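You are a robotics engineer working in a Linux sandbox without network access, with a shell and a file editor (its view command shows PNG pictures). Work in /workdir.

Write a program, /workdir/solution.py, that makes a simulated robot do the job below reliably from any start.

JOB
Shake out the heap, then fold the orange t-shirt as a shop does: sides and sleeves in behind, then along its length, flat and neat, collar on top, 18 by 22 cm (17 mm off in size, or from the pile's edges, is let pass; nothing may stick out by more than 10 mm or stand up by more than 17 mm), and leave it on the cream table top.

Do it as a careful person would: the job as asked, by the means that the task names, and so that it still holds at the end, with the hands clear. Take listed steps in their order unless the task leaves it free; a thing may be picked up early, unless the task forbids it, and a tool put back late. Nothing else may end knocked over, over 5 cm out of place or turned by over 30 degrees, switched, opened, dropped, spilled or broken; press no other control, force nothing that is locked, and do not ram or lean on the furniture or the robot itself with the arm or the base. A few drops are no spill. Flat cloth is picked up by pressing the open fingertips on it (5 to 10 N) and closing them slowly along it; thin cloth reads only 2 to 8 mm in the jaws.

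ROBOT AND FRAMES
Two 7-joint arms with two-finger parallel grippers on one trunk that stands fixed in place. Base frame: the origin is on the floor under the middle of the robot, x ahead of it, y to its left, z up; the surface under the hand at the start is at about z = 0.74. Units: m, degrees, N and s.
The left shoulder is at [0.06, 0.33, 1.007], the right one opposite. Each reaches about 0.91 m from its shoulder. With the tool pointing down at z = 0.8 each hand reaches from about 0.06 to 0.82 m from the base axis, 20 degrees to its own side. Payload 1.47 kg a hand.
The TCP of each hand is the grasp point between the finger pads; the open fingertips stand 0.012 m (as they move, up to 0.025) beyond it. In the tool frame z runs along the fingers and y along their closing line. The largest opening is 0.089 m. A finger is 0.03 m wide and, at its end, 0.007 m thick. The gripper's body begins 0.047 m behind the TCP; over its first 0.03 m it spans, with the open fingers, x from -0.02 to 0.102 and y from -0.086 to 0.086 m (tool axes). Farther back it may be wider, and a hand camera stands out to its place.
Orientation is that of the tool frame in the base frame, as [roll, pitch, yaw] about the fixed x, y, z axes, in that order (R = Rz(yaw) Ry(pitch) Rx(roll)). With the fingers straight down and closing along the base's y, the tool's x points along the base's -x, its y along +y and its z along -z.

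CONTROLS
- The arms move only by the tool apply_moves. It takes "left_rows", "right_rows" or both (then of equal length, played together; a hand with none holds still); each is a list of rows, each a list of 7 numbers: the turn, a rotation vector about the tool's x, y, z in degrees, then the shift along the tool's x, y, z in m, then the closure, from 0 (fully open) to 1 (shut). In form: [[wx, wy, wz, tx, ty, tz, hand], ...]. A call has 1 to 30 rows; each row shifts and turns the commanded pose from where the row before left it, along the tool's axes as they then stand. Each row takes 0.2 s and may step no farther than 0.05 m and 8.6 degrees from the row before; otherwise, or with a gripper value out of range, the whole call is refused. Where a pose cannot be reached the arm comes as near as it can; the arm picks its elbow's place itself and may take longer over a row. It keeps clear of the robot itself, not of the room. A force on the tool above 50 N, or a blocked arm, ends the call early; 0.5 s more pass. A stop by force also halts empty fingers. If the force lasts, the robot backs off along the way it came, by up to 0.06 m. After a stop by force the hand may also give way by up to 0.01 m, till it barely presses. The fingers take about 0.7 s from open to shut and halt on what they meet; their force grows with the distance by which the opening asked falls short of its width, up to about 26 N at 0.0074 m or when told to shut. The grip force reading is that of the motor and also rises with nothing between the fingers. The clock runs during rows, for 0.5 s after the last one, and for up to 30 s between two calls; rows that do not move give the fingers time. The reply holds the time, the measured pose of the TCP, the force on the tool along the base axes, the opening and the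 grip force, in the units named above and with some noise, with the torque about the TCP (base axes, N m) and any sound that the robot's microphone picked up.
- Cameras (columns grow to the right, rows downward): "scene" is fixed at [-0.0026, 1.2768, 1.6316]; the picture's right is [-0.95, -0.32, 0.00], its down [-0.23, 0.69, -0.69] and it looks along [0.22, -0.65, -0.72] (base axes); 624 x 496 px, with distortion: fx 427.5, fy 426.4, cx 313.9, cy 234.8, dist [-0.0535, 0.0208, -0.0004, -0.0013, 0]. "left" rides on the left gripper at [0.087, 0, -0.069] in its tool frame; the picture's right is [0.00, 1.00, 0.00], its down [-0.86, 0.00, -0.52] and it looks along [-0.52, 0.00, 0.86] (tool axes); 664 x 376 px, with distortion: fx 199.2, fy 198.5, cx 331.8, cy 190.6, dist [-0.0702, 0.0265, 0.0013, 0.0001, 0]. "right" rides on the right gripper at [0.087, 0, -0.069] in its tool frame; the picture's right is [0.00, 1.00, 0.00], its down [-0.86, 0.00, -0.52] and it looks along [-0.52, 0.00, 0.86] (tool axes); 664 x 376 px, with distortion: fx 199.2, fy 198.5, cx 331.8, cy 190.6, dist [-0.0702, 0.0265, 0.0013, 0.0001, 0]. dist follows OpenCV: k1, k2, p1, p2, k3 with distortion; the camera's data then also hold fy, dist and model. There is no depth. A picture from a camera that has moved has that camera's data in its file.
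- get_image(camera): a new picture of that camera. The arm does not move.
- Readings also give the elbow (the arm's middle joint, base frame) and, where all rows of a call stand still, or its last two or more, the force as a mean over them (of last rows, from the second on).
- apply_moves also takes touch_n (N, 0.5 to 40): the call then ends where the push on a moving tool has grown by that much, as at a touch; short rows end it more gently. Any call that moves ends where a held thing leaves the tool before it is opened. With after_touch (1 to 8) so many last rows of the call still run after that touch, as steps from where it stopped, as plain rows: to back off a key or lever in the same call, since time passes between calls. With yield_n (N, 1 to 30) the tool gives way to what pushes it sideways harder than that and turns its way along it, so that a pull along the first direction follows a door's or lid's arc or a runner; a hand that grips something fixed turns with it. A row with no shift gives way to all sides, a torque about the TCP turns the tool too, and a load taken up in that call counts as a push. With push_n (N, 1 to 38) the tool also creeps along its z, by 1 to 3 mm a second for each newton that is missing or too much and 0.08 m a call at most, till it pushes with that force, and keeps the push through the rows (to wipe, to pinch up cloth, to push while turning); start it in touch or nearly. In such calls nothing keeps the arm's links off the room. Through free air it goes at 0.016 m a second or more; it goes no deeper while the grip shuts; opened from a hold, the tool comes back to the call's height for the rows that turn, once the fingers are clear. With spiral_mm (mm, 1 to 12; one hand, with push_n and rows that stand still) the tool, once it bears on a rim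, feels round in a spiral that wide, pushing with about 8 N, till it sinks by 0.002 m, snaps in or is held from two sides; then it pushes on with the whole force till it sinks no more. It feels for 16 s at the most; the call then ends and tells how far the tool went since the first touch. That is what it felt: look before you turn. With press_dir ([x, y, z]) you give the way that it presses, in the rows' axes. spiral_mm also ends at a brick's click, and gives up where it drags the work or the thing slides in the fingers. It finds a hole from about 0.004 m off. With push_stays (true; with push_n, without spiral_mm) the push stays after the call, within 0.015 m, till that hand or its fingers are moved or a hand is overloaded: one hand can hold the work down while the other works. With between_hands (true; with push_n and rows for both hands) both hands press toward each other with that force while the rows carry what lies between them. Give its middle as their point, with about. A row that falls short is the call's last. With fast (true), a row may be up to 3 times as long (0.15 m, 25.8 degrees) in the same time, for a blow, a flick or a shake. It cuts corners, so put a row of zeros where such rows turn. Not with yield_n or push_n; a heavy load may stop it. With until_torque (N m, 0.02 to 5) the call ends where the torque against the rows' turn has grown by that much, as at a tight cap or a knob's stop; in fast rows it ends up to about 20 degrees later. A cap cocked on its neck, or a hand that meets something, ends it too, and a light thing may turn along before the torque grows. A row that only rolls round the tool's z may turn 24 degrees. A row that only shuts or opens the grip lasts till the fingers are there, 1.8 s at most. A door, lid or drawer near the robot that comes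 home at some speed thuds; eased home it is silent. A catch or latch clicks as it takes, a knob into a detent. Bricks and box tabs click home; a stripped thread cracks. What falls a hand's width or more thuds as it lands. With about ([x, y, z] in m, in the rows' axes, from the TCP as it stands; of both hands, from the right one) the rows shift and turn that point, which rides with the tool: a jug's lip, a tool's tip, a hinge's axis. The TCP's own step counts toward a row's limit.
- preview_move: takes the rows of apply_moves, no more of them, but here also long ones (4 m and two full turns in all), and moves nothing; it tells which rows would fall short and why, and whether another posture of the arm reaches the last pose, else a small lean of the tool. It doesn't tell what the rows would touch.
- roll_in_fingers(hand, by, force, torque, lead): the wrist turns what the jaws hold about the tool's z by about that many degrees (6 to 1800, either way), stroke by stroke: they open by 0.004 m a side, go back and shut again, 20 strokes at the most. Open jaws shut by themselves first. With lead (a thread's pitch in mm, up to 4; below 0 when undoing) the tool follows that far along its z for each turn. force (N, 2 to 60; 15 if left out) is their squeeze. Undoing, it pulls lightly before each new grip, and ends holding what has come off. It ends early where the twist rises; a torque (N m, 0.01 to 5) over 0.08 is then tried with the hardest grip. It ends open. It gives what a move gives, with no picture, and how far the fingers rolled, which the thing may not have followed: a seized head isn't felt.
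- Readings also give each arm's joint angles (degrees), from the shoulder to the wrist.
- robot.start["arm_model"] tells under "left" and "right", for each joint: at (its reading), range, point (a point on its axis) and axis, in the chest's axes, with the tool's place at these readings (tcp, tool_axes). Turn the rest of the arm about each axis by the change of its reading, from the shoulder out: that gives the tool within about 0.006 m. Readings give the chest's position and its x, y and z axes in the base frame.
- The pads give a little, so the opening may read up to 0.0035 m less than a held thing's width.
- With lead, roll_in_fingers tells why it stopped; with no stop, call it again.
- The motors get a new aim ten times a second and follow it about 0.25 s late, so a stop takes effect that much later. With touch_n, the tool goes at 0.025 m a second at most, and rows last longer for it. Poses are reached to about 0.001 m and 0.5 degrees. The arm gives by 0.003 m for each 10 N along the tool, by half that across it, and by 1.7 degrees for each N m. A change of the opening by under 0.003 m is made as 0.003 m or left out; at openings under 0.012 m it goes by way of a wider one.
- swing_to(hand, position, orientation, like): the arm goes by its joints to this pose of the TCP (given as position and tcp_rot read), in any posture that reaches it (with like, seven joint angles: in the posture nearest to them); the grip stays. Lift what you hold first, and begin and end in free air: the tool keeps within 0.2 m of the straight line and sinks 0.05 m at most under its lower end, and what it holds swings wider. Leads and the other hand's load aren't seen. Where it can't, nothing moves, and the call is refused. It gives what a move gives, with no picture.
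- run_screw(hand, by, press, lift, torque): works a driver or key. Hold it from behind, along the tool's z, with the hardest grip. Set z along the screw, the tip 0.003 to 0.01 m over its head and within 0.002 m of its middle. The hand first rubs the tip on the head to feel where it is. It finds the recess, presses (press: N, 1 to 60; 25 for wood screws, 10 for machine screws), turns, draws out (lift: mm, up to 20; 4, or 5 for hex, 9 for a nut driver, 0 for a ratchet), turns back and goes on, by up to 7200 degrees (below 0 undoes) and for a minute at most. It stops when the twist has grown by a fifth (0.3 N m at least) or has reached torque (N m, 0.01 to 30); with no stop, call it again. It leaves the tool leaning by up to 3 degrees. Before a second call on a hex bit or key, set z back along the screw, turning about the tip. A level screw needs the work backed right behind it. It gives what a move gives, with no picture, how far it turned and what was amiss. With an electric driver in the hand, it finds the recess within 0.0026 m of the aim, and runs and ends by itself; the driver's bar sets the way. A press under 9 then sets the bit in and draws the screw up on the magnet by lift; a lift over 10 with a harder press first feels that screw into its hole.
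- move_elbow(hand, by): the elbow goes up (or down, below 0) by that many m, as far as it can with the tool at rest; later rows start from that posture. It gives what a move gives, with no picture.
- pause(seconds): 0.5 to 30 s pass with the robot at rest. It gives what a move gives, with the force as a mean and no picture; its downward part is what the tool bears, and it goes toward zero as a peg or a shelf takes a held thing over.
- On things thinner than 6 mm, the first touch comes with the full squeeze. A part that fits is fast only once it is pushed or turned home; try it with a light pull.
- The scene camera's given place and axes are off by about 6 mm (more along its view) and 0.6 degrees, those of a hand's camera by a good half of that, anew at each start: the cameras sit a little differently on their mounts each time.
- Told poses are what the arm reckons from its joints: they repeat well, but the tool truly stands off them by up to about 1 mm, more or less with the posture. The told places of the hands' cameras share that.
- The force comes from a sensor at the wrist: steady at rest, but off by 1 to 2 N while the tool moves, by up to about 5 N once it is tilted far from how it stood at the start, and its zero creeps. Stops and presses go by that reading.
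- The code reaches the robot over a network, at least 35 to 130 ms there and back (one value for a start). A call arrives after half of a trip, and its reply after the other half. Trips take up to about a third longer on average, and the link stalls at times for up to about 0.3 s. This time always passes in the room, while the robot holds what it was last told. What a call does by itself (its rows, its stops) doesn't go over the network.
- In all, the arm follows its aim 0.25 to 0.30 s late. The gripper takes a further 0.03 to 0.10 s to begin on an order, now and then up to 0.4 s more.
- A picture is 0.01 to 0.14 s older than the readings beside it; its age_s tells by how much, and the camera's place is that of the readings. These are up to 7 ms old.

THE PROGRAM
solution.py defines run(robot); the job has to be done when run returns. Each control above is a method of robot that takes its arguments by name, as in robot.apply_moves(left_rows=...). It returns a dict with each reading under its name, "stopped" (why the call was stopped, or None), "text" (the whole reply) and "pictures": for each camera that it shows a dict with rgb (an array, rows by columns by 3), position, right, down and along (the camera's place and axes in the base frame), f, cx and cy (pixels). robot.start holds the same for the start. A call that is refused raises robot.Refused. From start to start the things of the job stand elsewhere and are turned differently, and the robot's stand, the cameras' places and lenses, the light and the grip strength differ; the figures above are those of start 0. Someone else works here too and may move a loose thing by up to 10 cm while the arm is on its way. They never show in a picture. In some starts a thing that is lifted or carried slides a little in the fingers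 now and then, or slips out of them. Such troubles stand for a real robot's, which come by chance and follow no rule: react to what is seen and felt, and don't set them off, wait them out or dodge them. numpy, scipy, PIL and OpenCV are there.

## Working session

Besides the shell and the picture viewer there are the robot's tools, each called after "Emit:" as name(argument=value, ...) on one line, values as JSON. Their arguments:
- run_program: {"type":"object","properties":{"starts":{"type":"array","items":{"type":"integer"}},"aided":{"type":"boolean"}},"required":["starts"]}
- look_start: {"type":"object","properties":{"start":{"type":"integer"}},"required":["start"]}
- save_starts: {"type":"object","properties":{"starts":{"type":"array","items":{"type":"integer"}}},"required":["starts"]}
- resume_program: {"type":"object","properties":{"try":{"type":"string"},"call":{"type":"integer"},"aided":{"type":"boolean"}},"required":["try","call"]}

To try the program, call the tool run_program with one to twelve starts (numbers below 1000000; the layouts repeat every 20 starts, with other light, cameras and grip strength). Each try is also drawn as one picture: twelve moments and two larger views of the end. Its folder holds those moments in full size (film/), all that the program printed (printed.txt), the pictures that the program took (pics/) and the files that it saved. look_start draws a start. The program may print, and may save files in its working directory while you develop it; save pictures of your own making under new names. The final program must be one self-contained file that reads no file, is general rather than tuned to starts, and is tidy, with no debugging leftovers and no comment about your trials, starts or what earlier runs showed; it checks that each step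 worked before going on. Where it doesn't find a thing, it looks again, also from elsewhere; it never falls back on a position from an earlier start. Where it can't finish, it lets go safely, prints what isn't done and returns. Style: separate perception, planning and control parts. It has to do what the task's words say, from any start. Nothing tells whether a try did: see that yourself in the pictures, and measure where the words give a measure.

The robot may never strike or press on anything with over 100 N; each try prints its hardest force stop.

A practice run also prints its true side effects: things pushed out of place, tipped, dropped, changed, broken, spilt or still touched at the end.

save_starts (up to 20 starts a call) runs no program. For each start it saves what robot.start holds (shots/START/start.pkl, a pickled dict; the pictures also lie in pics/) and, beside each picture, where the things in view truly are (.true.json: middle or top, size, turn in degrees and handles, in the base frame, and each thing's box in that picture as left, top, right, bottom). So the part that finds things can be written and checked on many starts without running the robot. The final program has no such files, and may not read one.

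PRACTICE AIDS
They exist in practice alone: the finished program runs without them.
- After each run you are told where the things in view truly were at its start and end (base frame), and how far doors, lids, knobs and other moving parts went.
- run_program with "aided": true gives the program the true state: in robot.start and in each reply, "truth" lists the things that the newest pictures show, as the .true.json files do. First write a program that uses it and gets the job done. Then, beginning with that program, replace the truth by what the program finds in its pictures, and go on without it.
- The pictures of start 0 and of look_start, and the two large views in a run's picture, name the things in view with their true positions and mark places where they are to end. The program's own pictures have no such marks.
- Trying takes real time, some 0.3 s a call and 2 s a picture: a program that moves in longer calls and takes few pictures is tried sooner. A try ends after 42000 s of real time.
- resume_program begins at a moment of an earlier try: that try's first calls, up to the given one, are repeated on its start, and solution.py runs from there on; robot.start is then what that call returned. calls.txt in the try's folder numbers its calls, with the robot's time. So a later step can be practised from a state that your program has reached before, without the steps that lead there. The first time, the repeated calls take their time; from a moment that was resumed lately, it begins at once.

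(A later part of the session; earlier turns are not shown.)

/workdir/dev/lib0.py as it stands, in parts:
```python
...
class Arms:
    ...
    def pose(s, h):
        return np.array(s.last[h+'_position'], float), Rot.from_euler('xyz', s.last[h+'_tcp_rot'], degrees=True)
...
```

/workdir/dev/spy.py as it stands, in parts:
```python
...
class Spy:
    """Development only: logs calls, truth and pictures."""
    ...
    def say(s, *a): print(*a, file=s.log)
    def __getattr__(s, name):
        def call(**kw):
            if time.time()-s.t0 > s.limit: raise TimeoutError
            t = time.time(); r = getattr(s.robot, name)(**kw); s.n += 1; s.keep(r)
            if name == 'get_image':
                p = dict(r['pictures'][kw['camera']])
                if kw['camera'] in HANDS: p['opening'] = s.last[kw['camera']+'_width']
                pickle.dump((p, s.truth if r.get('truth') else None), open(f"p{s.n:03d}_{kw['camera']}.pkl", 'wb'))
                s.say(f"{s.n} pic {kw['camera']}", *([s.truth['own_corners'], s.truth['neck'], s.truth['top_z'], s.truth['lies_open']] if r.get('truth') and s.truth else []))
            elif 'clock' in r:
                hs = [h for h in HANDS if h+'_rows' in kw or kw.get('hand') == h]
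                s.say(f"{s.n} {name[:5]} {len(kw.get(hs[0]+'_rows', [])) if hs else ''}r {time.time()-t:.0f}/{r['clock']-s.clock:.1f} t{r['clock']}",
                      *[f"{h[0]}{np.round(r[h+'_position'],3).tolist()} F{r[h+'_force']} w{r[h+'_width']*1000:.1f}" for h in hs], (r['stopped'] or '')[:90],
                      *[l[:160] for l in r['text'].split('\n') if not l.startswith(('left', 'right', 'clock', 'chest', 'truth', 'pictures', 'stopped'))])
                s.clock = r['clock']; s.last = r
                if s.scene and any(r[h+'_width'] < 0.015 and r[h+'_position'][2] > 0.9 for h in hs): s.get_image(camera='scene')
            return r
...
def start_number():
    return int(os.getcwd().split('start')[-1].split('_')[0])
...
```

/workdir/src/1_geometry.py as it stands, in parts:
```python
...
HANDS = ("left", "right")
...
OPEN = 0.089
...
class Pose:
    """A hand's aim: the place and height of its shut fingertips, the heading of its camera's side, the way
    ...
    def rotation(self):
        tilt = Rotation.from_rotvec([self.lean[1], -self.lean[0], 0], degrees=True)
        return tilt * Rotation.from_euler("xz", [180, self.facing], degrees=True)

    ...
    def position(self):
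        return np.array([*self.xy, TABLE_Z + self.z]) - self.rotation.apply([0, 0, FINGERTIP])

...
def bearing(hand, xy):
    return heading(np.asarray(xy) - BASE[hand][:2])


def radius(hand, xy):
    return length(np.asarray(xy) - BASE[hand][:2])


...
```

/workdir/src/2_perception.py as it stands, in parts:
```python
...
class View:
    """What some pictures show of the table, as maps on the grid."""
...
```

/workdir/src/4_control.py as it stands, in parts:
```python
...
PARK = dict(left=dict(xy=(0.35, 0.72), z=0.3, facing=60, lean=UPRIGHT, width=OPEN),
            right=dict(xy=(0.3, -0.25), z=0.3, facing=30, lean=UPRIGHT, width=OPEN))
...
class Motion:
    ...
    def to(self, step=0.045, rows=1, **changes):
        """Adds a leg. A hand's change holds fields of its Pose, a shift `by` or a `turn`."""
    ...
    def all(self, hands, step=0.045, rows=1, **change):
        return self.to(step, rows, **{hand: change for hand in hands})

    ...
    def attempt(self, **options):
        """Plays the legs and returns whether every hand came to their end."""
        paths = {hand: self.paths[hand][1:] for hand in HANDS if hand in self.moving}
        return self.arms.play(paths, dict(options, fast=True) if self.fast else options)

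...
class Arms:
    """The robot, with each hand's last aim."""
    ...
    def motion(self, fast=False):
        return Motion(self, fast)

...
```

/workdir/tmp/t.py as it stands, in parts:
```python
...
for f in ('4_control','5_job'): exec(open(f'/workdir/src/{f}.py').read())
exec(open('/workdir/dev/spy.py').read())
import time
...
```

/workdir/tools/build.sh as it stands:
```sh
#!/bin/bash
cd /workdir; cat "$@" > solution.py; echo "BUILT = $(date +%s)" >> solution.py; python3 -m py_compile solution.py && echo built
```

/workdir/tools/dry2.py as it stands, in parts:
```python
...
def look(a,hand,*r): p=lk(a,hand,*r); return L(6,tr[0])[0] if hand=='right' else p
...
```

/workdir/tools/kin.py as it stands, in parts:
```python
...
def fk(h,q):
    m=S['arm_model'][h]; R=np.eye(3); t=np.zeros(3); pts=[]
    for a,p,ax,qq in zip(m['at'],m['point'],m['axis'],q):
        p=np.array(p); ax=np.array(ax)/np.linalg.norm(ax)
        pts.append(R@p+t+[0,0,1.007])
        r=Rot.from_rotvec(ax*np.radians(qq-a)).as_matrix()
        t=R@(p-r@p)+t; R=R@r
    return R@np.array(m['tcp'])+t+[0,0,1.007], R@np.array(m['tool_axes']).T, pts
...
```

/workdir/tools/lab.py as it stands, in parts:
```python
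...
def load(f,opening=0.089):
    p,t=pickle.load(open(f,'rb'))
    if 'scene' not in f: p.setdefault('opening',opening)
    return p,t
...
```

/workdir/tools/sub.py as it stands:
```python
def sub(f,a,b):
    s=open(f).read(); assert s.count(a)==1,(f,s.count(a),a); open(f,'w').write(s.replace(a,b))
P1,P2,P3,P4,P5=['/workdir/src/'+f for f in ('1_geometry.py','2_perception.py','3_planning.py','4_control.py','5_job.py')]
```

View /workdir/tmp/b.png

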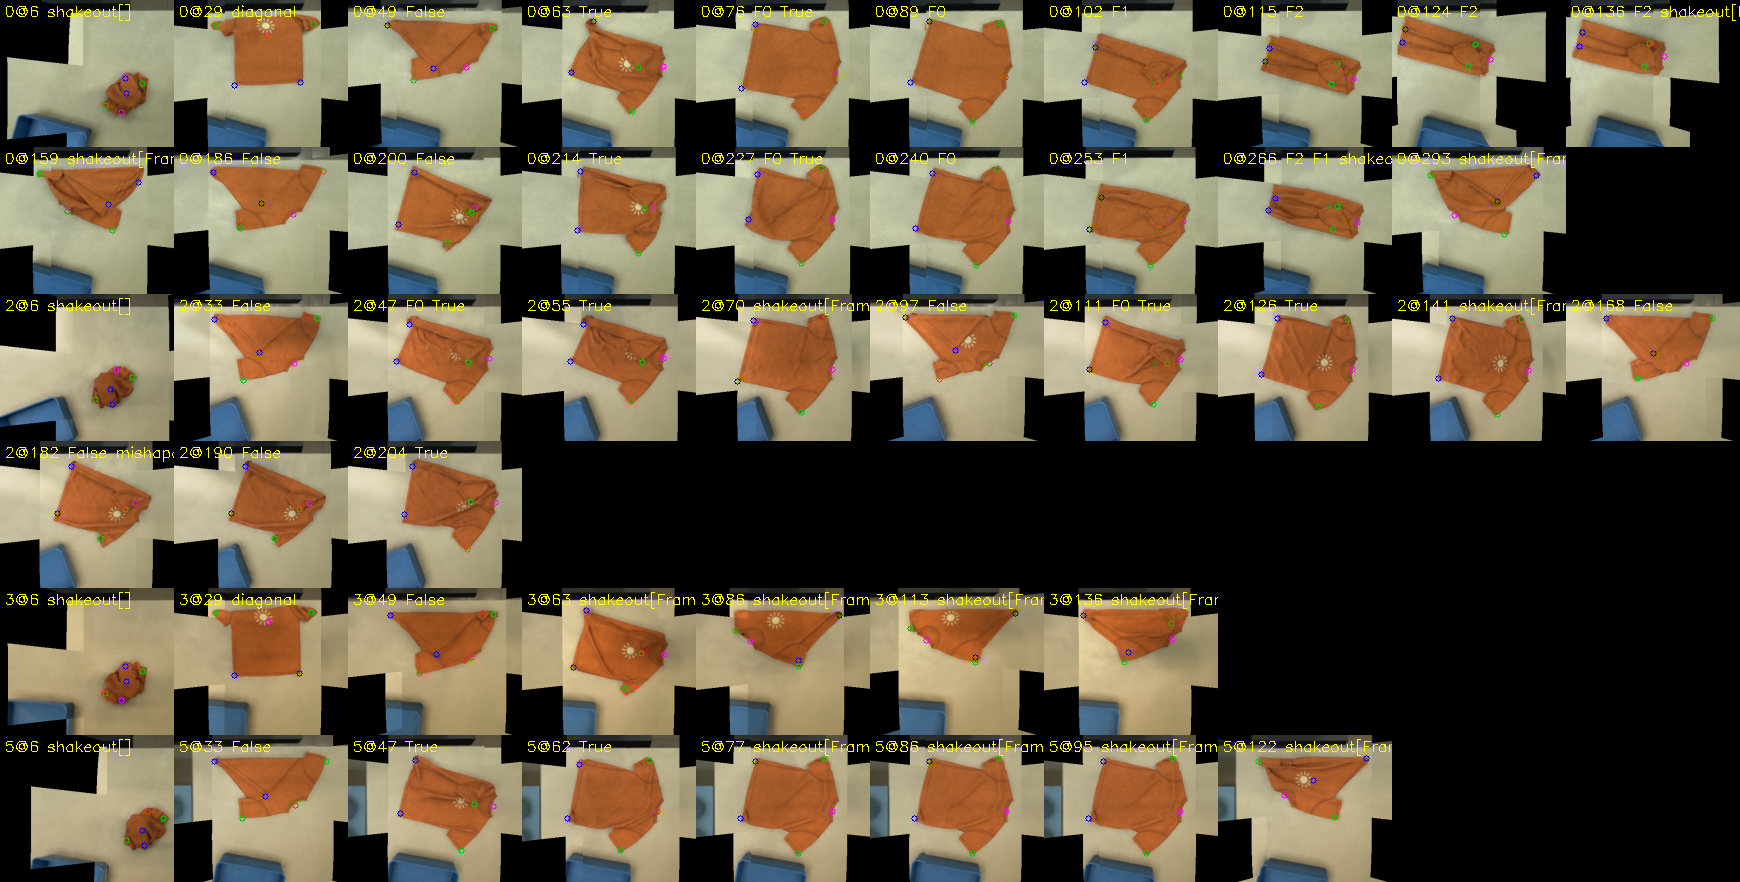

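View /workdir/tmp/a.png

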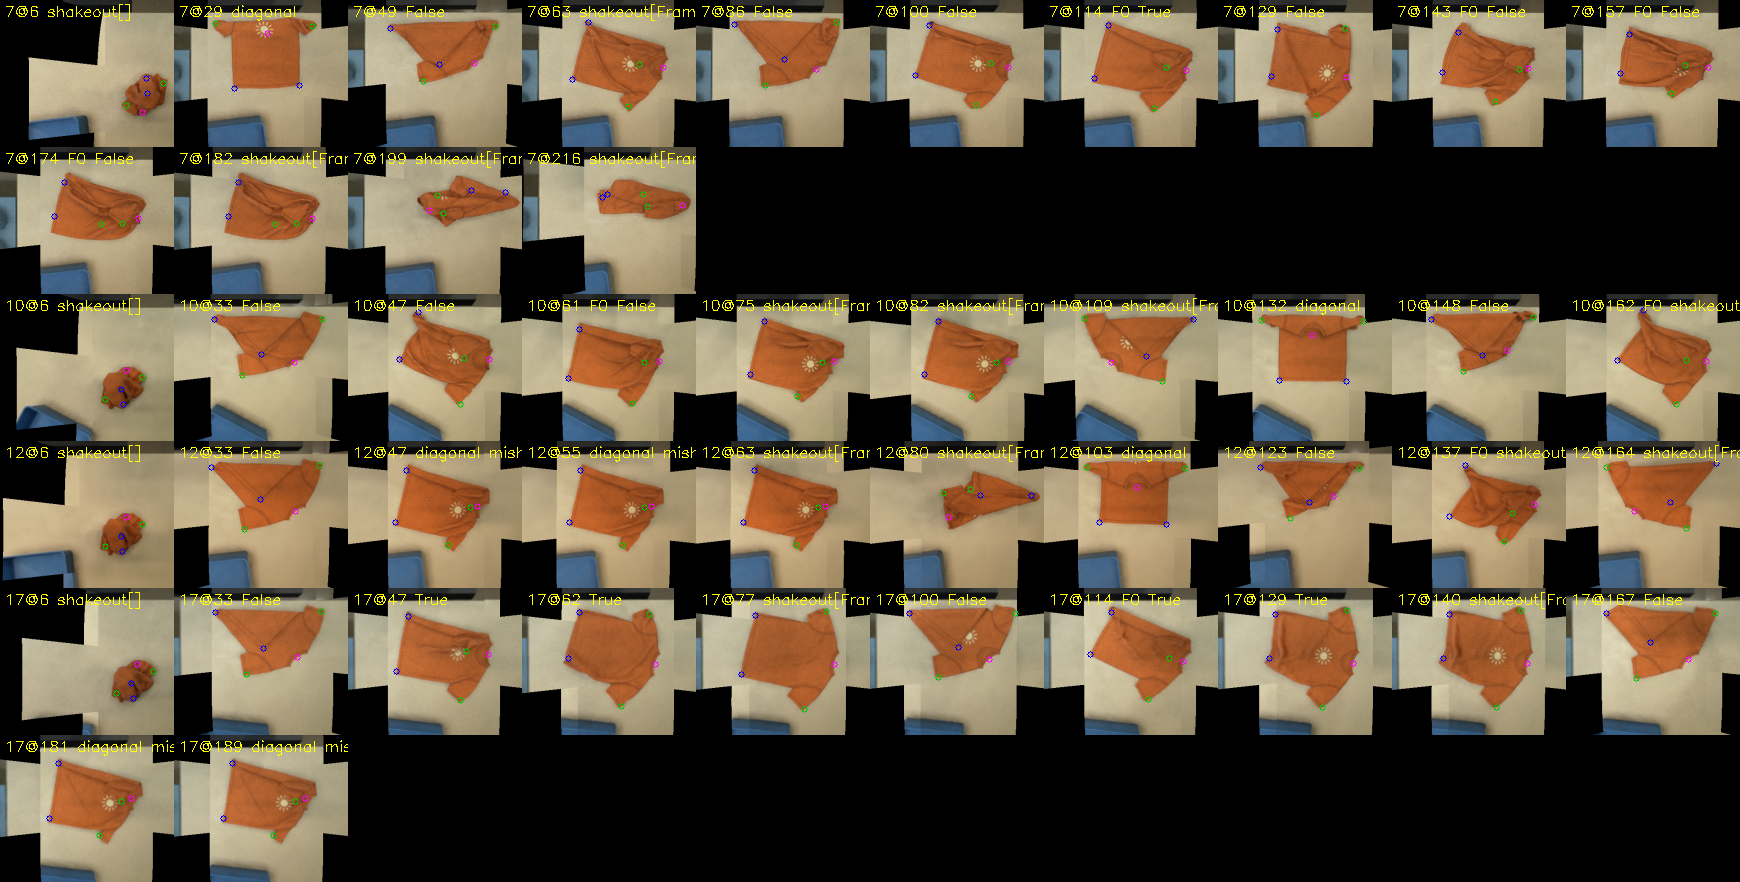

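```bash
cd /workdir && python3 - <<'E'
exec(open('/workdir/tools/sub.py').read())
sub('dev/spy.py',"""f"{h[0]}{np.round(r[h+'_position'],3).tolist()} F{r[h+'_force']} w{r[h+'_width']*1000:.1f}" for h in hs]""",
"""f"{h[0]}{np.round(r[h+'_position'],3).tolist()} F{r[h+'_force'][2]} w{r[h+'_width']*1000:.1f} q{np.round(r[h+'_joint angles']).astype(int).tolist()} e{np.round(r[h+'_elbow'],2).tolist()}".replace(', ', ',') for h in hs]""")
sub('dev/spy.py',"""*[l[:160] for l in r['text'].split('\\n') if not l.startswith(('left', 'right', 'clock', 'chest', 'truth', 'pictures', 'stopped'))])""",
"""*[l[:300] for l in r['text'].split('\\n') if not l.startswith(('left_', 'right_', 'clock', 'chest', 'truth', 'pictures', 'stopped'))])
                if s.n < 12 or 'short' in r['text']: open('texts.txt', 'a').write(f"--- {s.n}\\n{r['text']}\\n")""")
E
cat > dev/replay.py <<'E'


import glob
class Replay:
    def __init__(s, robot): s.robot, s.start, s.Refused, s.n = robot, robot.start, robot.Refused, 0
    def get_image(s, camera):
        s.n += 1
        f = f'/workdir/runs/025_start{start_number()}/p{s.n:03d}_{camera}.pkl'
        if not os.path.exists(f): raise TimeoutError
        return dict(pictures={camera: pickle.load(open(f, 'rb'))[0]})
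    def apply_moves(s, **kw):
        s.n += 1
        for k in ('left_rows', 'right_rows'):
            if k in kw: kw[k] = [r[:6]+[min(r[6], 0.44)] for r in kw[k]]
        kw.pop('touch_n', None); kw.pop('push_n', None)
        r = s.robot.apply_moves(**kw)
        open('texts.txt', 'a').write(f"--- {s.n}\n{r['text']}\n")
        if r['clock'] > 175: raise TimeoutError
        return r
Arms.holds = lambda s, hand: s.aim[hand].width < 0.001 and 'mishap' not in LAST
View.agrees_with = lambda *a: True
LAST = []
_note = NOTE
def NOTE(*a):
    LAST[:] = a[:1]; _note(*a)
job_run = run
def run(robot):
    spy = Spy(Replay(robot), 25*60)
    try: job_run(spy)
    except TimeoutError: spy.say('timeout')
E
tools/build.sh src/[1-5]_*.py dev/spy.py dev/replay.py; cat tools/kin.py; grep -h "pic scene" runs/009_start2/log.txt runs/011_start2/log.txt | cut -c1-200; head -3 runs/009_start2/log.txt runs/011_start2/log.txt | cut -c1-200
```

```text
built
import numpy as np, pickle
from scipy.spatial.transform import Rotation as Rot
from scipy.optimize import least_squares
S=pickle.load(open('/workdir/shots/0/start.pkl','rb'))
def fk(h,q):
    m=S['arm_model'][h]; R=np.eye(3); t=np.zeros(3); pts=[]
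    for a,p,ax,qq in zip(m['at'],m['point'],m['axis'],q):
        p=np.array(p); ax=np.array(ax)/np.linalg.norm(ax)
        pts.append(R@p+t+[0,0,1.007])
        r=Rot.from_rotvec(ax*np.radians(qq-a)).as_matrix()
        t=R@(p-r@p)+t; R=R@r
    return R@np.array(m['tcp'])+t+[0,0,1.007], R@np.array(m['tool_axes']).T, pts
def ik(h,p,R,q0=None):
    m=S['arm_model'][h]; rg=np.array(m['range']); q0=np.array(m['at'] if q0 is None else q0,float)
    def f(q):
        a,b,_=fk(h,q); return np.r_[(a-p)*100,Rot.from_matrix(b.T@R).as_rotvec()*30,(q-q0)*1e-4]
    r=least_squares(f,np.clip(q0,rg[:,0]+1e-3,rg[:,1]-1e-3),bounds=(rg[:,0],rg[:,1]),max_nfev=60)
    return r.x,np.linalg.norm(r.fun[:3])/100,np.degrees(np.linalg.norm(r.fun[3:6])/30)
if __name__=='__main__':
    for h in ('left','right'):
        P,R,pts=fk(h,S['arm_model'][h]['at']); print(h,P,[round(np.linalg.norm(pts[i]-pts[j]),4) for i,j in ((0,3),(3,4))], R.T@(P-pts[4]))
    sh=np.array([0.06,-0.33])
    for z in (0.76,0.9,1.05,1.2,1.3):
        for tilt in (-20,0,15,30,45,60,90):
            ok=[]
            q=None
            for r in list(np.arange(0.5,0.1,-0.02))+[None]+list(np.arange(0.5,0.95,0.01)):
                if r is None: q=None; continue
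                R=(Rot.from_euler('z',40,degrees=True)*Rot.from_euler('y',-tilt,degrees=True)*Rot.from_euler('z',-90,degrees=True)*Rot.from_euler('xyz',[180,0,180],degrees=True)).as_matrix()
                q,e,a=ik('right',np.r_[sh+r*np.array([np.cos(.698),np.sin(.698)]),z],R,q)
                if e<1e-3 and a<0.5: ok.append(r)
            print(z,tilt,(round(min(ok),2),round(max(ok),2)) if ok else None)
7 pic scene [[0.427, 0.057, 1.069], [0.363, 0.113, 0.804], [0.559, 0.317, 0.747], [0.539, 0.305, 1.217]] [0.522, 0.306, 0.965] 1.228 0.15
10 pic scene [[0.549, -0.011, 1.057], [0.528, 0.006, 0.78], [0.681, 0.256, 0.745], [0.662, 0.233, 1.208]] [0.634, 0.225, 0.957] 1.221 0.14
17 pic scene [[0.238, 0.151, 0.759], [0.419, 0.047, 0.742], [0.621, 0.307, 0.746], [0.256, 0.478, 0.747]] [0.451, 0.317, 0.742] 0.773 0.68
7 pic scene [[0.514, 0.069, 1.143], [0.438, 0.066, 0.882], [0.593, 0.316, 0.757], [0.583, 0.363, 1.233]] [0.567, 0.378, 0.982] 1.245 0.14
10 pic scene [[0.645, 0.023, 1.132], [0.547, 0.071, 0.865], [0.745, 0.27, 0.751], [0.717, 0.319, 1.223]] [0.694, 0.306, 0.97] 1.236 0.16
17 pic scene [[0.237, 0.152, 0.771], [0.428, 0.125, 0.741], [0.613, 0.298, 0.744], [0.26, 0.475, 0.748]] [0.49, 0.37, 0.742] 0.779 0.76
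==> runs/009_start2/log.txt <==
{'gamma': 15, 'shoulder': 0} 1798535848.0323052
1 apply 1r 4/1.6 t53.4 l[0.346, 0.3, 1.155] F[0.4, -0.3, -0.5] w88.8 
2 pic left [[0.213, 0.034, 0.742], [0.402, 0.249, 0.757], [0.248, 0.53, 0.743], [0.522, 0.159, 0.743]] [0.448, 0.407, 0.742] 0.763 0.71

==> runs/011_start2/log.txt <==
{'gamma': 3, 'shoulder': 0} 1798536594.7623913
1 apply 1r 3/1.7 t53.5 l[0.346, 0.3, 1.154] F[0.2, -0.3, -0.8] w88.8 
2 pic left [[0.213, 0.034, 0.742], [0.402, 0.249, 0.757], [0.248, 0.53, 0.743], [0.522, 0.159, 0.743]] [0.448, 0.407, 0.742] 0.763 0.71
```

Emit:
run_program(starts=[5,9,12,10,2,0], aided=true)

```text
start 5: the program ran to its end; ended at 113 s after 42 calls; force stops 0; side effects: none; picture: runs/026_start5/film.png
truly, at the start (base frame, m): cream table top top [0.597, 0.528, 0.74], turned 90.0 degrees; orange t-shirt middle [0.584, 0.529, 0.772], its own corners (two of the hem, then the upper outer ends) [[0.663, 0.534, 0.741], [0.591, 0.525, 0.741], [0.534, 0.627, 0.741], [0.639, 0.452, 0.741]], the middle of its top edge [0.5, 0.551, 0.745], 20% lying open; shallow tiffin tin middle [0.487, -0.172, 0.763], turned 90.0 degrees
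truly, at the end (base frame, m): cream table top top [0.597, 0.528, 0.74], turned 90.0 degrees; orange t-shirt middle [0.584, 0.526, 0.771], its own corners (two of the hem, then the upper outer ends) [[0.663, 0.533, 0.741], [0.591, 0.525, 0.741], [0.53, 0.608, 0.741], [0.639, 0.452, 0.741]], the middle of its top edge [0.499, 0.551, 0.745], 20% lying open; shallow tiffin tin middle [0.487, -0.312, 0.763], turned 90.0 degrees; shallow tiffin tin middle [0.487, -0.172, 0.763], turned 90.0 degrees; tiffin lid middle [0.477, -0.452, 0.757], turned 90.0 degrees

start 9: the program ran to its end; ended at 99 s after 40 calls; force stops 0; side effects: none; picture: runs/026_start9/film.png
truly, at the start (base frame, m): cream table top top [0.597, 0.428, 0.74], turned 90.0 degrees; orange t-shirt middle [0.584, 0.429, 0.772], its own corners (two of the hem, then the upper outer ends) [[0.663, 0.433, 0.741], [0.591, 0.425, 0.741], [0.535, 0.527, 0.741], [0.639, 0.352, 0.741]], the middle of its top edge [0.5, 0.451, 0.745], 20% lying open; shallow tiffin tin middle [0.487, -0.272, 0.763], turned 90.0 degrees; shallow tiffin tin middle [0.632, -0.272, 0.763], turned 90.0 degrees; laundry tub middle [0.777, 0.083, 0.775], turned -72.0 degrees
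truly, at the end (base frame, m): cream table top top [0.597, 0.428, 0.74], turned 90.0 degrees; orange t-shirt middle [0.573, 0.414, 0.762], its own corners (two of the hem, then the upper outer ends) [[0.661, 0.423, 0.741], [0.574, 0.411, 0.743], [0.526, 0.51, 0.741], [0.629, 0.343, 0.741]], the middle of its top edge [0.479, 0.439, 0.746], 21% lying open; shallow tiffin tin middle [0.487, -0.272, 0.763], turned 90.0 degrees; shallow tiffin tin middle [0.487, -0.412, 0.763], turned 90.0 degrees
Trying again: stopped in row 4 (left hand): the held thing left the tool; the commanded pose is now the measured one.

start 12: the program ran to its end; ended at 176 s after 72 calls; force stops 0; side effects: none; picture: runs/026_start12/film.png
truly, at the start (base frame, m): cream table top top [0.597, 0.428, 0.74], turned 90.0 degrees; orange t-shirt middle [0.584, 0.429, 0.772], its own corners (two of the hem, then the upper outer ends) [[0.663, 0.433, 0.741], [0.591, 0.425, 0.741], [0.535, 0.527, 0.741], [0.639, 0.352, 0.741]], the middle of its top edge [0.5, 0.451, 0.745], 20% lying open; shallow tiffin tin middle [0.487, -0.272, 0.763], turned 90.0 degrees; shallow tiffin tin middle [0.632, -0.272, 0.763], turned 90.0 degrees; laundry tub middle [0.777, 0.066, 0.775], turned -84.0 degrees
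truly, at the end (base frame, m): orange t-shirt middle [0.584, 0.425, 0.771], its own corners (two of the hem, then the upper outer ends) [[0.663, 0.433, 0.741], [0.591, 0.425, 0.741], [0.526, 0.509, 0.741], [0.639, 0.352, 0.741]], the middle of its top edge [0.499, 0.45, 0.745], 20% lying open
Trying again: a hand fell short of its aim.
Trying again: a hand fell short of its aim.
Trying again: a hand fell short of its aim.

start 10: the program ran to its end; ended at 103 s after 42 calls; force stops 0; side effects: none; picture: runs/026_start10/film.png
truly, at the start (base frame, m): cream table top top [0.597, 0.428, 0.74], turned 90.0 degrees; orange t-shirt middle [0.584, 0.429, 0.772], its own corners (two of the hem, then the upper outer ends) [[0.663, 0.434, 0.741], [0.591, 0.425, 0.741], [0.534, 0.527, 0.741], [0.639, 0.352, 0.741]], the middle of its top edge [0.5, 0.451, 0.745], 20% lying open
truly, at the end (base frame, m): orange t-shirt middle [0.575, 0.416, 0.764], its own corners (two of the hem, then the upper outer ends) [[0.661, 0.429, 0.741], [0.59, 0.423, 0.742], [0.518, 0.499, 0.741], [0.635, 0.349, 0.741]], the middle of its top edge [0.482, 0.438, 0.746], 20% lying open; shallow tiffin tin middle [0.487, -0.272, 0.763], turned 90.0 degrees; shallow tiffin tin middle [0.487, -0.412, 0.763], turned 90.0 degrees
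Trying again: stopped in row 4 (left hand): the held thing left the tool; the commanded pose is now the measured one.

start 2: the program ran to its end; ended at 116 s after 48 calls; force stops 0; side effects: none; picture: runs/026_start2/film.png
truly, at the start (base frame, m): cream table top top [0.597, 0.378, 0.74], turned 90.0 degrees; orange t-shirt middle [0.584, 0.379, 0.772], its own corners (two of the hem, then the upper outer ends) [[0.663, 0.384, 0.741], [0.591, 0.375, 0.741], [0.534, 0.477, 0.741], [0.639, 0.302, 0.741]], the middle of its top edge [0.5, 0.401, 0.745], 20% lying open; shallow tiffin tin middle [0.487, -0.322, 0.763], turned 90.0 degrees; shallow tiffin tin middle [0.632, -0.322, 0.763], turned 90.0 degrees; laundry tub middle [0.77, 0.052, 0.775], turned -69.0 degrees
truly, at the end (base frame, m): orange t-shirt middle [0.57, 0.374, 0.764], its own corners (two of the hem, then the upper outer ends) [[0.655, 0.384, 0.742], [0.58, 0.387, 0.742], [0.513, 0.463, 0.741], [0.617, 0.289, 0.741]], the middle of its top edge [0.481, 0.404, 0.745], 22% lying open; shallow tiffin tin middle [0.487, -0.322, 0.763], turned 90.0 degrees; shallow tiffin tin middle [0.487, -0.462, 0.763], turned 90.0 degrees
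Trying again: a hand fell short of its aim.
Trying again: stopped in row 4 (left hand): the held thing left the tool; the commanded pose is now the measured one.

start 0: the program ran to its end; ended at 157 s after 58 calls; force stops 0; side effects: none; picture: runs/026_start0/film.png
truly, at the start (base frame, m): cream table top top [0.597, 0.428, 0.74], turned 90.0 degrees; orange t-shirt middle [0.59, 0.447, 0.772], its own corners (two of the hem, then the upper outer ends) [[0.511, 0.443, 0.741], [0.583, 0.451, 0.741], [0.639, 0.349, 0.741], [0.535, 0.524, 0.741]], the middle of its top edge [0.674, 0.425, 0.745], 20% lying open; shallow tiffin tin middle [0.487, -0.272, 0.763], turned 90.0 degrees; shallow tiffin tin middle [0.632, -0.272, 0.763], turned 90.0 degrees
truly, at the end (base frame, m): orange t-shirt middle [0.587, 0.452, 0.771], its own corners (two of the hem, then the upper outer ends) [[0.509, 0.446, 0.741], [0.582, 0.452, 0.741], [0.628, 0.367, 0.741], [0.534, 0.525, 0.741]], the middle of its top edge [0.674, 0.426, 0.745], 19% lying open
Trying again: a hand fell short of its aim.
```

```bash
cd /workdir; python3 -c "
import pickle;S=pickle.load(open('shots/0/start.pkl','rb'));print(S['arm_model']['left']['range'],S['arm_model']['left']['point'])"; grep -v " pic " runs/026_start5/log.txt | sed 's/ F-\?[0-9.]* w[0-9.]*//g;s/ apply//' | cut -c1-230 | tail -22;  grep -v " pic " runs/026_start12/log.txt | sed 's/ F-\?[0-9.]* w[0-9.]*//g;s/ apply//' | cut -c1-400| sed -n '28,70p'; grep -A22 -m1 "^--- 48" runs/026_start12/texts.txt | cut -c1-500
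```

```text
[[-175.0, 175.0], [-116.0, 118.0], [-175.0, 175.0], [-3.0, 181.0], [-175.0, 175.0], [-95.0, 178.0], [-175.0, 175.0]] [[0.06, 0.33, 0.0], [0.06, 0.33, 0.0], [0.0023, 0.2764, 0.2822], [0.049, 0.2963, 0.2955], [0.3669, 0.4427, 0.267], [0.3669, 0.4427, 0.267], [0.4353, 0.476, 0.17]]
## side lay False Frame(origin=array([0.13214813, 0.19021683]), angle=34.94060231613167) Frame(origin=array([0.385, 0.1  ]), angle=np.float64(75.0))
34 12r 11/5.0 t63.1 l[0.522,0.303,0.884] q[-101,-24,99,124,30,55,-98] e[0.14,0.21,1.27] r[0.258,0.047,0.884] q[-9,-6,70,134,7,49,79] e[0.06,-0.28,1.3]  left joints allow a turn about the tool's z of: [90.0, -130.0] right joints al
37 3r 5/2.3 t65.4 l[0.524,0.304,0.768] q[-119,-35,122,127,46,43,-109] e[0.19,0.18,1.23] r[0.259,0.046,0.767] q[8,23,52,137,-33,33,109] e[0.2,-0.27,1.26]  left joints allow a turn about the tool's z of: [90.0, -270.0] right joints 
38 8r 7/3.0 t68.4 l[0.499,0.301,0.767] q[-114,-32,120,132,46,40,-109] e[0.18,0.19,1.24] r[0.268,0.07,0.767] q[12,27,49,131,-35,36,110] e[0.21,-0.26,1.25]  left joints allow a turn about the tool's z of: [90.0, -240.0] right joints
39 11r 8/3.6 t72.0 l[0.562,0.369,1.176] q[-131,-26,101,68,26,105,-76] e[0.19,0.26,1.27] r[0.4,0.091,1.119] q[5,25,65,73,-23,95,63] e[0.2,-0.27,1.26]  left joints allow a turn about the tool's z of: [110.0, -270.0] right joints all
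40 8r 7/2.9 t74.9 l[0.556,0.368,1.175] q[-95,-21,72,89,25,86,-76] e[0.12,0.25,1.29] r[0.401,0.092,1.118] q[5,27,66,72,-24,96,63] e[0.21,-0.27,1.26]  left joints allow a turn about the tool's z of: [110.0, -270.0] right joints allo
41 18r 9/4.3 t79.2 l[0.36,0.484,0.773] q[-114,-13,92,155,28,28,-102] e[0.13,0.29,1.29] r[0.252,0.18,0.773] q[24,44,51,108,-44,50,95] e[0.25,-0.2,1.2]  left joints allow a turn about the tool's z of: [140.0, -300.0] right joints al
42 8r 6/2.2 t81.4 l[0.397,0.51,0.866] q[-97,-21,68,143,27,48,-103] e[0.12,0.25,1.29] r[0.255,0.135,0.867] q[8,29,65,116,-32,55,87] e[0.21,-0.26,1.25]  left joints allow a turn about the tool's z of: [80.0, -120.0] right joints all
43 4r 7/2.9 t84.3 r[0.301,-0.249,1.065] q[6,-45,8,137,6,88,-19] e[-0.11,-0.34,1.25]  right joints allow a turn about the tool's z of: [280.0, -260.0]
44 3r 3/1.2 t85.5 l[0.442,0.332,1.153] q[-73,-28,47,101,29,102,-115] e[0.07,0.22,1.28]  left joints allow a turn about the tool's z of: [70.0, -330.0]
46 9r 6/2.6 t88.1 l[0.441,0.283,1.154] q[-106,-72,44,96,51,124,44] e[0.17,0.08,1.14]  left joints allow a turn about the tool's z of: [260.0, -150.0]
## state (0,) 0.1209 True the shirt is not folded
## side lay True Frame(origin=array([0.37896953, 0.13385677]), angle=75.71046684483278) Frame(origin=array([0.385, 0.1  ]), angle=np.float64(75.0))
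48 7r 11/4.4 t92.5 l[0.677,0.387,0.884] q[-139,-80,82,79,82,99,38] e[0.31,0.18,1.06] r[0.528,0.11,0.886] q[26,41,26,76,-18,67,-24] e[0.26,-0.21,1.2]  left joints allow a turn about the tool's z of: [210.0, -130.0] right joints all
51 3r 6/2.3 t94.8 l[0.677,0.39,0.768] q[-138,-89,90,84,89,90,36] e[0.31,0.17,1.01] r[0.528,0.11,0.766] q[26,50,23,81,-22,54,-23] e[0.28,-0.2,1.16]  left joints allow a turn about the tool's z of: [210.0, -130.0] right joints allow
52 8r 6/2.5 t97.3 l[0.652,0.394,0.768] q[-135,-78,100,91,78,80,33] e[0.3,0.16,1.06] r[0.504,0.115,0.767] q[28,47,23,85,-22,52,-20] e[0.27,-0.2,1.17]  left joints allow a turn about the tool's z of: [210.0, -50.0] right joints allo
53 12r 8/3.1 t100.4 l[0.571,0.428,1.256] q[-144,-41,73,55,57,116,70] e[0.23,0.26,1.24] r[0.54,0.106,1.224] q[20,22,34,59,-16,75,-57] e[0.19,-0.25,1.26]  left joints allow a turn about the tool's z of: [260.0, -110.0] right joints 
54 21r 16/5.7 t106.1 l[0.275,0.454,0.775] q[-70,-24,51,171,39,30,50] e[0.07,0.23,1.29] r[0.266,0.142,0.774] q[33,30,34,117,-26,40,-21] e[0.2,-0.2,1.24]  left hand out of reach, approached as far as the arm can: row 21 (row 21: the
55 8r 8/2.8 t108.9 l[0.234,0.442,0.869] q[-50,-55,20,173,18,62,59] e[-0.07,0.16,1.21] r[0.227,0.128,0.867] q[28,14,44,121,-13,49,-27] e[0.14,-0.25,1.28]  left joints allow a turn about the tool's z of: [310.0, -140.0] right joints
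56 4r 5/2.2 t111.1 r[0.3,-0.249,1.065] q[2,-46,11,137,8,88,-21] e[-0.11,-0.33,1.25]  right joints allow a turn about the tool's z of: [280.0, -260.0]
57 4r 4/1.4 t112.5 l[0.441,0.282,1.154] q[-54,-27,49,101,10,96,84] e[0.03,0.23,1.28]  left joints allow a turn about the tool's z of: [270.0, -150.0]
timeout
## side lay False Frame(origin=array([0.15719661, 0.15718775]), angle=39.010079464480064) Frame(origin=array([0.385, 0.1  ]), angle=np.float64(75.0))
34 12r 10/5.0 t61.7 l[0.533,0.301,0.885] q[-72,38,85,120,-44,64,-43] e[0.17,0.49,1.23] r[0.263,0.028,0.884] q[-40,20,103,135,-25,52,88] e[0.16,-0.35,1.29]  left joints allow a turn about the tool's z of: [150.0, -240.0] right joints allow a turn about the tool's z of: [100.0, -290.0]
37 3r 5/2.3 t64.0 l[0.532,0.302,0.767] q[-60,46,66,124,-58,51,-35] e[0.21,0.5,1.2] r[0.262,0.027,0.767] q[-1,24,59,140,-39,34,97] e[0.2,-0.29,1.26]  left joints allow a turn about the tool's z of: [150.0, -290.0] right joints allow a turn about the tool's z of: [90.0, -290.0]
38 8r 6/3.0 t67.0 l[0.507,0.296,0.767] q[-63,44,68,129,-57,49,-33] e[0.2,0.5,1.21] r[0.266,0.054,0.768] q[4,28,56,134,-39,37,99] e[0.22,-0.28,1.25]  left joints allow a turn about the tool's z of: [150.0, -240.0] right joints allow a turn about the tool's z of: [90.0, -290.0]
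39 11r 7/2.8 t69.8 l[0.56,0.368,1.176] q[-60,27,82,68,-28,106,-36] e[0.17,0.42,1.26] r[0.394,0.077,1.1] q[-7,26,77,81,-25,92,49] e[0.21,-0.3,1.26]  left joints allow a turn about the tool's z of: [150.0, -220.0] right joints allow a turn about the tool's z of: [130.0, -240.0]
40 8r 7/2.9 t72.7 l[0.556,0.368,1.174] q[-67,-7,56,91,9,81,-60] e[0.1,0.3,1.3] r[0.394,0.079,1.099] q[-6,27,76,81,-26,92,50] e[0.21,-0.29,1.26]  left joints allow a turn about the tool's z of: [110.0, -270.0] right joints allow a turn about the tool's z of: [130.0, -240.0]
41 19r 11/4.4 t77.1 l[0.36,0.482,0.772] q[-80,-1,53,156,1,24,-78] e[0.11,0.35,1.3] r[0.259,0.157,0.773] q[17,45,56,112,-49,51,81] e[0.26,-0.22,1.2]  left joints allow a turn about the tool's z of: [90.0, -250.0] right joints allow a turn about the tool's z of: [160.0, -260.0]
42 8r 5/2.1 t79.2 l[0.394,0.511,0.866] q[-84,-15,55,144,17,46,-91] e[0.1,0.28,1.3] r[0.272,0.116,0.867] q[-1,32,73,118,-37,57,72] e[0.23,-0.28,1.25]  left joints allow a turn about the tool's z of: [90.0, -220.0] right joints allow a turn about the tool's z of: [120.0, -260.0]
43 4r 6/2.4 t81.6 r[0.3,-0.248,1.066] q[-82,71,143,133,-37,110,40] e[0.13,-0.59,1.14]  right joints allow a turn about the tool's z of: [180.0, -260.0]
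44 3r 3/1.3 t82.9 l[0.44,0.332,1.154] q[-62,-24,41,102,25,100,-111] e[0.05,0.24,1.29]  left joints allow a turn about the tool's z of: [70.0, -330.0]
46 9r 6/2.4 t85.3 l[0.441,0.284,1.154] q[-99,-66,48,97,45,118,49] e[0.14,0.09,1.16]  left joints allow a turn about the tool's z of: [270.0, -150.0]
## state (0,) 0.1083 True the shirt is not folded
## diagonal Frame(origin=array([0.39172086, 0.10313474]), angle=78.32023331868436)
48 14r 12/5.1 t90.4 l[0.654,0.338,0.883] q[-135,-47,117,90,44,71,-116] e[0.26,0.2,1.19] r[0.261,0.079,0.91] q[-15,57,98,120,-57,80,-3] e[0.31,-0.34,1.18]  right hand out of reach, approached as far as the arm can: row 14 (row 14: the arm would meet the other arm; short by 0.063 m and 13.0 degrees) left joints allow a turn about the tool's z of: [70.0, 0.0] right joints allow a turn about the tool'
## mishap a hand fell short of its aim
49 1r 6/2.1 t92.5 r[0.261,0.078,0.914] q[-16,56,99,120,-56,81,-3] e[0.3,-0.34,1.18]  right joints allow a turn about the tool's z of: [250.0, -180.0]
50 1r 2/0.8 t93.3 l[0.655,0.34,0.914] q[-135,-45,115,88,42,74,-116] e[0.25,0.21,1.2]  left joints allow a turn about the tool's z of: [70.0, -20.0]
51 4r 4/1.4 t94.7 r[0.299,-0.251,1.063] q[-84,72,143,134,-37,109,39] e[0.12,-0.59,1.14]  right joints allow a turn about the tool's z of: [180.0, -250.0]
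52 3r 3/1.4 t96.1 l[0.446,0.307,1.154] q[-76,-31,50,101,32,103,-114] e[0.07,0.2,1.28]  left joints allow a turn about the tool's z of: [70.0, -320.0]
54 9r 6/2.4 t98.5 l[0.445,0.261,1.154] q[-107,-74,42,93,54,127,45] e[0.17,0.08,1.13]  left joints allow a turn about the tool's z of: [270.0, -140.0]
## state () 0.1087 True the shirt is not folded
## diagonal Frame(origin=array([0.39237008, 0.10247831]), angle=78.38184068668897)
56 14r 15/5.9 t104.4 l[0.655,0.34,0.882] q[-130,-64,98,88,63,84,-118] e[0.27,0.16,1.13] r[0.265,0.045,0.925] q[-24,56,104,125,-54,81,2] e[0.29,-0.38,1.18]  right hand out of reach, approached as far as the arm can: row 13 (row 13: the arm would meet the other arm; short by 0.012 m and 3.0 degrees) left joints allow a turn about the tool's z of: [60.0, -10.0] right joints allow a turn about the too
## mishap a hand fell short of its aim
57 1r 4/1.6 t106.0 r[0.265,0.046,0.924] q[-24,56,104,125,-54,81,2] e[0.29,-0.38,1.18]  right joints allow a turn about the tool's z of: [70.0, -190.0]
58 1r 2/0.8 t106.8 l[0.654,0.34,0.914] q[-130,-61,96,86,61,87,-117] e[0.27,0.16,1.14]  left joints allow a turn about the tool's z of: [60.0, -50.0]
59 4r 4/1.4 t108.2 r[0.299,-0.251,1.065] q[-84,71,144,134,-37,109,39] e[0.12,-0.59,1.14]  right joints allow a turn about the tool's z of: [180.0, -250.0]
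60 3r 3/1.4 t109.6 l[0.445,0.31,1.153] q[-94,-44,52,99,44,114,-126] e[0.11,0.15,1.24]  left joints allow a turn about the tool's z of: [60.0, -300.0]
62 9r 8/3.1 t112.7 l[0.444,0.261,1.154] q[-119,-82,33,91,62,139,37] e[0.22,0.09,1.09]  left joints allow a turn about the tool's z of: [260.0, -130.0]
## state () 0.1087 True the shirt is not folded
## shake out [Frame(origin=array([0.39288011, 0.10228221]), angle=78.63360132536657), Frame(origin=array([0.39288011, 0.10228221]), angle=78.63360132536657)] 0.108696 2
64 4r 8/3.0 t115.7 l[0.534,0.073,0.886] q[-97,-99,64,102,95,117,11] e[0.14,0.05,0.98]  left joints allow a turn about the tool's z of: [190.0, -160.0]
66 3r 3/1.3 t117.0 l[0.532,0.071,0.767] q[-90,-99,83,106,97,100,11] e[0.11,0.04,0.97]  left joints allow a turn about the tool's z of: [190.0, -160.0]
67 8r 6/2.2 t119.2 l[0.521,0.096,0.767] q[-88,-96,85,111,94,96,8] e[0.1,0.04,0.98]  left joints allow a turn about the tool's z of: [180.0, -160.0]
68 14r 9/3.7 t122.9 l[0.422,0.202,1.306] q[-111,-36,59,48,52,140,-13] e[0.16,0.2,1.26]  left joints allow a turn about the tool's z of: [180.0, -190.0]
69 8r 6/2.5 t125.4 l[0.416,0.203,1.304] q[-90,-47,38,75,54,125,-20] e[0.09,0.14,1.24]  left joints allow a turn about the tool's z of: [180.0, -200.0]
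70 22r 13/5.0 t130.4 l[0.402,0.64,0.784] q[-150,-57,101,125,67,64,-86] e[0.3,0.25,1.16]  left joints allow a turn about the tool's z of: [110.0, -260.0]
71 4r 7/1.8 t132.2 r[0.353,0.091,1.072] q[-50,-10,102,98,3,74,51] e[0.06,-0.25,1.29]  right hand out of reach, approached as far as the arm can: row 3 (row 3: the arm would meet the other arm; short by 0.015 m and 1.0 degrees) right joints allow a turn about the tool's z of: [160.0, 0.0]
73 8r 5/1.9 t134.1 r[0.354,0.09,1.071] q[-50,-10,102,98,3,74,51] e[0.06,-0.25,1.29]  right hand out of reach, approached as far as the arm can: row 1 (row 1: the arm would meet the other arm; short by 0.028 m and 18.0 degrees) right joints allow a turn about the tool's z of: [160.0, -70.0]
## mishap a hand fell short of its aim
74 1r 3/1.3 t135.4 r[0.354,0.09,1.071] q[-50,-10,102,98,3,74,51] e[0.06,-0.25,1.29]  right joints allow a turn about the tool's z of: [160.0, -70.0]
75 7r 7/2.8 t138.2 l[0.4,0.64,0.913] q[-142,-48,84,120,50,74,-79] e[0.26,0.24,1.21]  left joints allow a turn about the tool's z of: [130.0, -30.0]
76 3r 5/1.7 t139.9 r[0.3,-0.25,1.064] q[-82,73,143,134,-38,110,40] e[0.13,-0.59,1.13]  right joints allow a turn about the tool's z of: [180.0, -260.0]
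--- 48
clock: 90.4
left_position: [0.6541, 0.3376, 0.8832]
left_tcp_rot: [179.9, -0.2, -90.1]
left_force: [0.5, 0.3, -0.2]
left_moment: [-0.06, 0.08, 0.01]
left_width: 0.0496
left_grip_force: 0.0
left_joint angles: [-135.2, -46.8, 116.8, 90.1, 43.7, 70.9, -116.4]
left_elbow: [0.2561, 0.201, 1.19]
right_position: [0.2608, 0.079, 0.9098]
right_tcp_rot: [-179.9, 0.4, 107.6]
right_force: [-0.2, 0.2, -0.5]
right_moment: [-0.02, -0.03, -0.01]
right_width: 0.0499
right_grip_force: 0.1
right_joint angles: [-15.2, 56.6, 98.5, 120.4, -56.9, 80.5, -2.8]
right_elbow: [0.3061, -0.343, 1.175]
right hand out of reach, approached as far as the arm can: row 14 (row 14: the arm would meet the other arm; short by 0.063 m and 13.0 degrees)
left joints allow a turn about the tool's z of: [70.0, 0.0]
right joints allow a turn about the tool's z of: [80.0, -180.0]
chest position: [0.0, 0.0, 1.007]
chest axes: [[1.0, 0.0002, 0.0], [-0.0002, 1.0, 0.0], [0.0, 0.0, 1.0]]
```

```bash
cd /workdir && grep -h "out of reach" runs/026_start*/texts.txt | cut -c1-220 | sort | uniq -c | head; python3 - <<'E'
import sys; sys.path.insert(0,'/workdir/tools')
import kin, numpy as np
from scipy.spatial.transform import Rotation as Rot
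from scipy.optimize import least_squares
for z in (0.003,0.12,0.39):
  for r in (0.2,0.25,0.3,0.4,0.5,0.6,0.68,0.74):
    p=np.array([0.06+r,-0.33,0.74+z+0.0243]); R=Rot.from_euler('xz',[180,0],degrees=True).as_matrix()
    def f(x):
        a,b,_=kin.fk('right',[0,x[0],0,x[1],0,x[2],0]); return np.r_[(a-p)*100,Rot.from_matrix(b.T@R).as_rotvec()*30]
    s=least_squares(f,[0,120,60]); print(z,r,s.x.round(),round(np.linalg.norm(s.fun),2),end=' | ')
  print()
E
python3 - <<'E'
exec(open('/workdir/tools/sub.py').read())
sub('/workdir/dev/spy.py',"'left_', 'right_', 'clock'","'left_', 'right_', 'left joints', 'right joints', 'clock'")
sub('/workdir/dev/spy.py',"""                if s.n < 12 or 'short' in r['text']: open('texts.txt', 'a').write(f"--- {s.n}\\n{r['text']}\\n")\n""","")
E
cat > dev/exp10.py <<'E'


def swing(a, hand, pose):
    s = 1 if hand == 'right' else -1; b = bearing(hand, pose.xy); r = radius(hand, pose.xy)
    like = [s*b, 150*r-50, 0, 210-170*r-100*pose.z, 0, 40+140*pose.z, -s*(pose.facing-b)]
    try: a.reading = a.robot.swing_to(hand=hand, position=pose.position.tolist(), orientation=pose.rotation.as_euler('xyz', degrees=True).tolist(), like=[float(v) for v in like])
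    except a.robot.Refused as e: a.robot.say('refused', e); return
    a.aim[hand] = replace(pose, width=a.aim[hand].width); a.robot.say('   like', np.round(like))
def PS(xy, z, f, lean=(0, 0)): return Pose(np.array(xy, float), z, f, np.array(lean, float), OPEN)
def run(robot):
    spy = Spy(robot, 20*60); a = Arms(spy)
    swing(a, 'right', PS((0.3, -0.25), 0.3, 30))
    swing(a, 'left', PS((0.44, 0.30), 0.39, 90, (0, 10)))
    swing(a, 'left', PS((0.44, 0.30), 0.39, -90, (0, -10)))
    for f, y in ((75, 0.46), (-105, 0.46), (0, 0.54)):
        swing(a, 'left', PS((0.30, y), 0.14, f))
        a.motion().to(left=dict(z=0.006, width=0.05)).attempt()
        a.motion().to(step=0.01, left=dict(xy=(0.16, y))).attempt()
        a.motion().to(left=dict(xy=(0.3, y), z=0.14)).attempt()
    swing(a, 'left', PS((0.66, 0.36), 0.16, 75))
    swing(a, 'right', PS((0.52, 0.08), 0.16, 75))
    a.motion().to(**{h: dict(xy=xy, z=0.46) for h, xy in zip(HANDS, ((0.57, 0.43), (0.54, 0.11)))}).attempt()
    a.motion().to(**{h: dict(xy=xy, z=0.45) for h, xy in zip(HANDS, ((0.72, 0.41), (0.69, 0.09)))}).attempt()
    a.motion().to(**{h: dict(xy=xy, z=0.01, lean=(0, 0)) for h, xy in zip(HANDS, ((0.28, 0.46), (0.28, 0.13)))}).attempt()
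    a.motion().all(HANDS, by=(-0.043, 0.01, 0)).attempt()
    a.motion().all(HANDS, by=(0, 0, 0.1)).attempt()
    for h in HANDS: a.reading = spy.move_elbow(hand=h, by=0.2)
    a.motion(True).to(right=PARK['right']).attempt()
    look(a, 'left', (0.44, 0.3), -90, 0.5); a.reading = spy.move_elbow(hand='left', by=0.2)
    look(a, 'left', (0.44, 0.3), 90, 0.5); a.reading = spy.move_elbow(hand='left', by=0.2)
E
tools/build.sh src/[1-4]_*.py dev/spy.py dev/exp10.py
```

```text
      2 left hand out of reach, approached as far as the arm can: row 1 (row 1: the arm would meet the robot's body; short by 0.009 m and 0.0 degrees)
      2 left hand out of reach, approached as far as the arm can: row 21 (row 21: the arm would meet the robot's body; short by 0.009 m and 0.0 degrees)
      2 left hand out of reach, approached as far as the arm can: row 21 (row 21: the arm would meet the robot's body; short by 0.011 m and 0.0 degrees)
      2 right hand out of reach, approached as far as the arm can: row 1 (row 1: the arm would meet the other arm; short by 0.028 m and 18.0 degrees)
      2 right hand out of reach, approached as far as the arm can: row 13 (row 13: the arm would meet the other arm; short by 0.012 m and 3.0 degrees)
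      2 right hand out of reach, approached as far as the arm can: row 14 (row 14: the arm would meet the other arm; short by 0.063 m and 13.0 degrees)
      2 right hand out of reach, approached as far as the arm can: row 3 (row 3: the arm would meet the other arm; short by 0.015 m and 1.0 degrees)
      2 right hand out of reach, approached as far as the arm can: row 4 (row 4: the arm would meet the other arm; short by 0.052 m and 5.0 degrees)
      2 right hand out of reach, approached as far as the arm can: row 7 (row 7: the arm would meet the other arm; short by 0.047 m and 5.0 degrees)
0.003 0.2 [-29. 183.  26.] 0.01 | 0.003 0.25 [-15. 173.  22.] 0.01 | 0.003 0.3 [ -5. 164.  22.] 0.01 | 0.003 0.4 [ 10. 144.  26.] 0.01 | 0.003 0.5 [ 24. 122.  34.] 0.01 | 0.003 0.6 [39. 95. 45.] 0.01 | 0.003 0.68 [56. 66. 58.] 0.01 | 0.003 0.74 [79. 23. 76.] 1.17 | 
0.12 0.2 [-57. 173.  64.] 0.01 | 0.12 0.25 [-41. 166.  55.] 0.01 | 0.12 0.3 [-27. 157.  50.] 0.01 | 0.12 0.4 [ -7. 139.  48.] 0.01 | 0.12 0.5 [ 11. 118.  51.] 0.01 | 0.12 0.6 [29. 91. 60.] 0.01 | 0.12 0.68 [48. 59. 72.] 0.01 | 0.12 0.74 [69. 23. 85.] 2.02 | 
0.39 0.2 [-49. 124. 105.] 0.01 | 0.39 0.25 [-40. 120. 100.] 0.01 | 0.39 0.3 [-31. 115.  97.] 0.01 | 0.39 0.4 [-13. 100.  93.] 0.01 | 0.39 0.5 [ 8. 77. 96.] 0.01 | 0.39 0.6 [ 43.  23. 114.] 0.52 | 0.39 0.68 [ 46.  23. 104.] 5.53 | 0.39 0.74 [49. 23. 97.] 9.38 | 
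built
```

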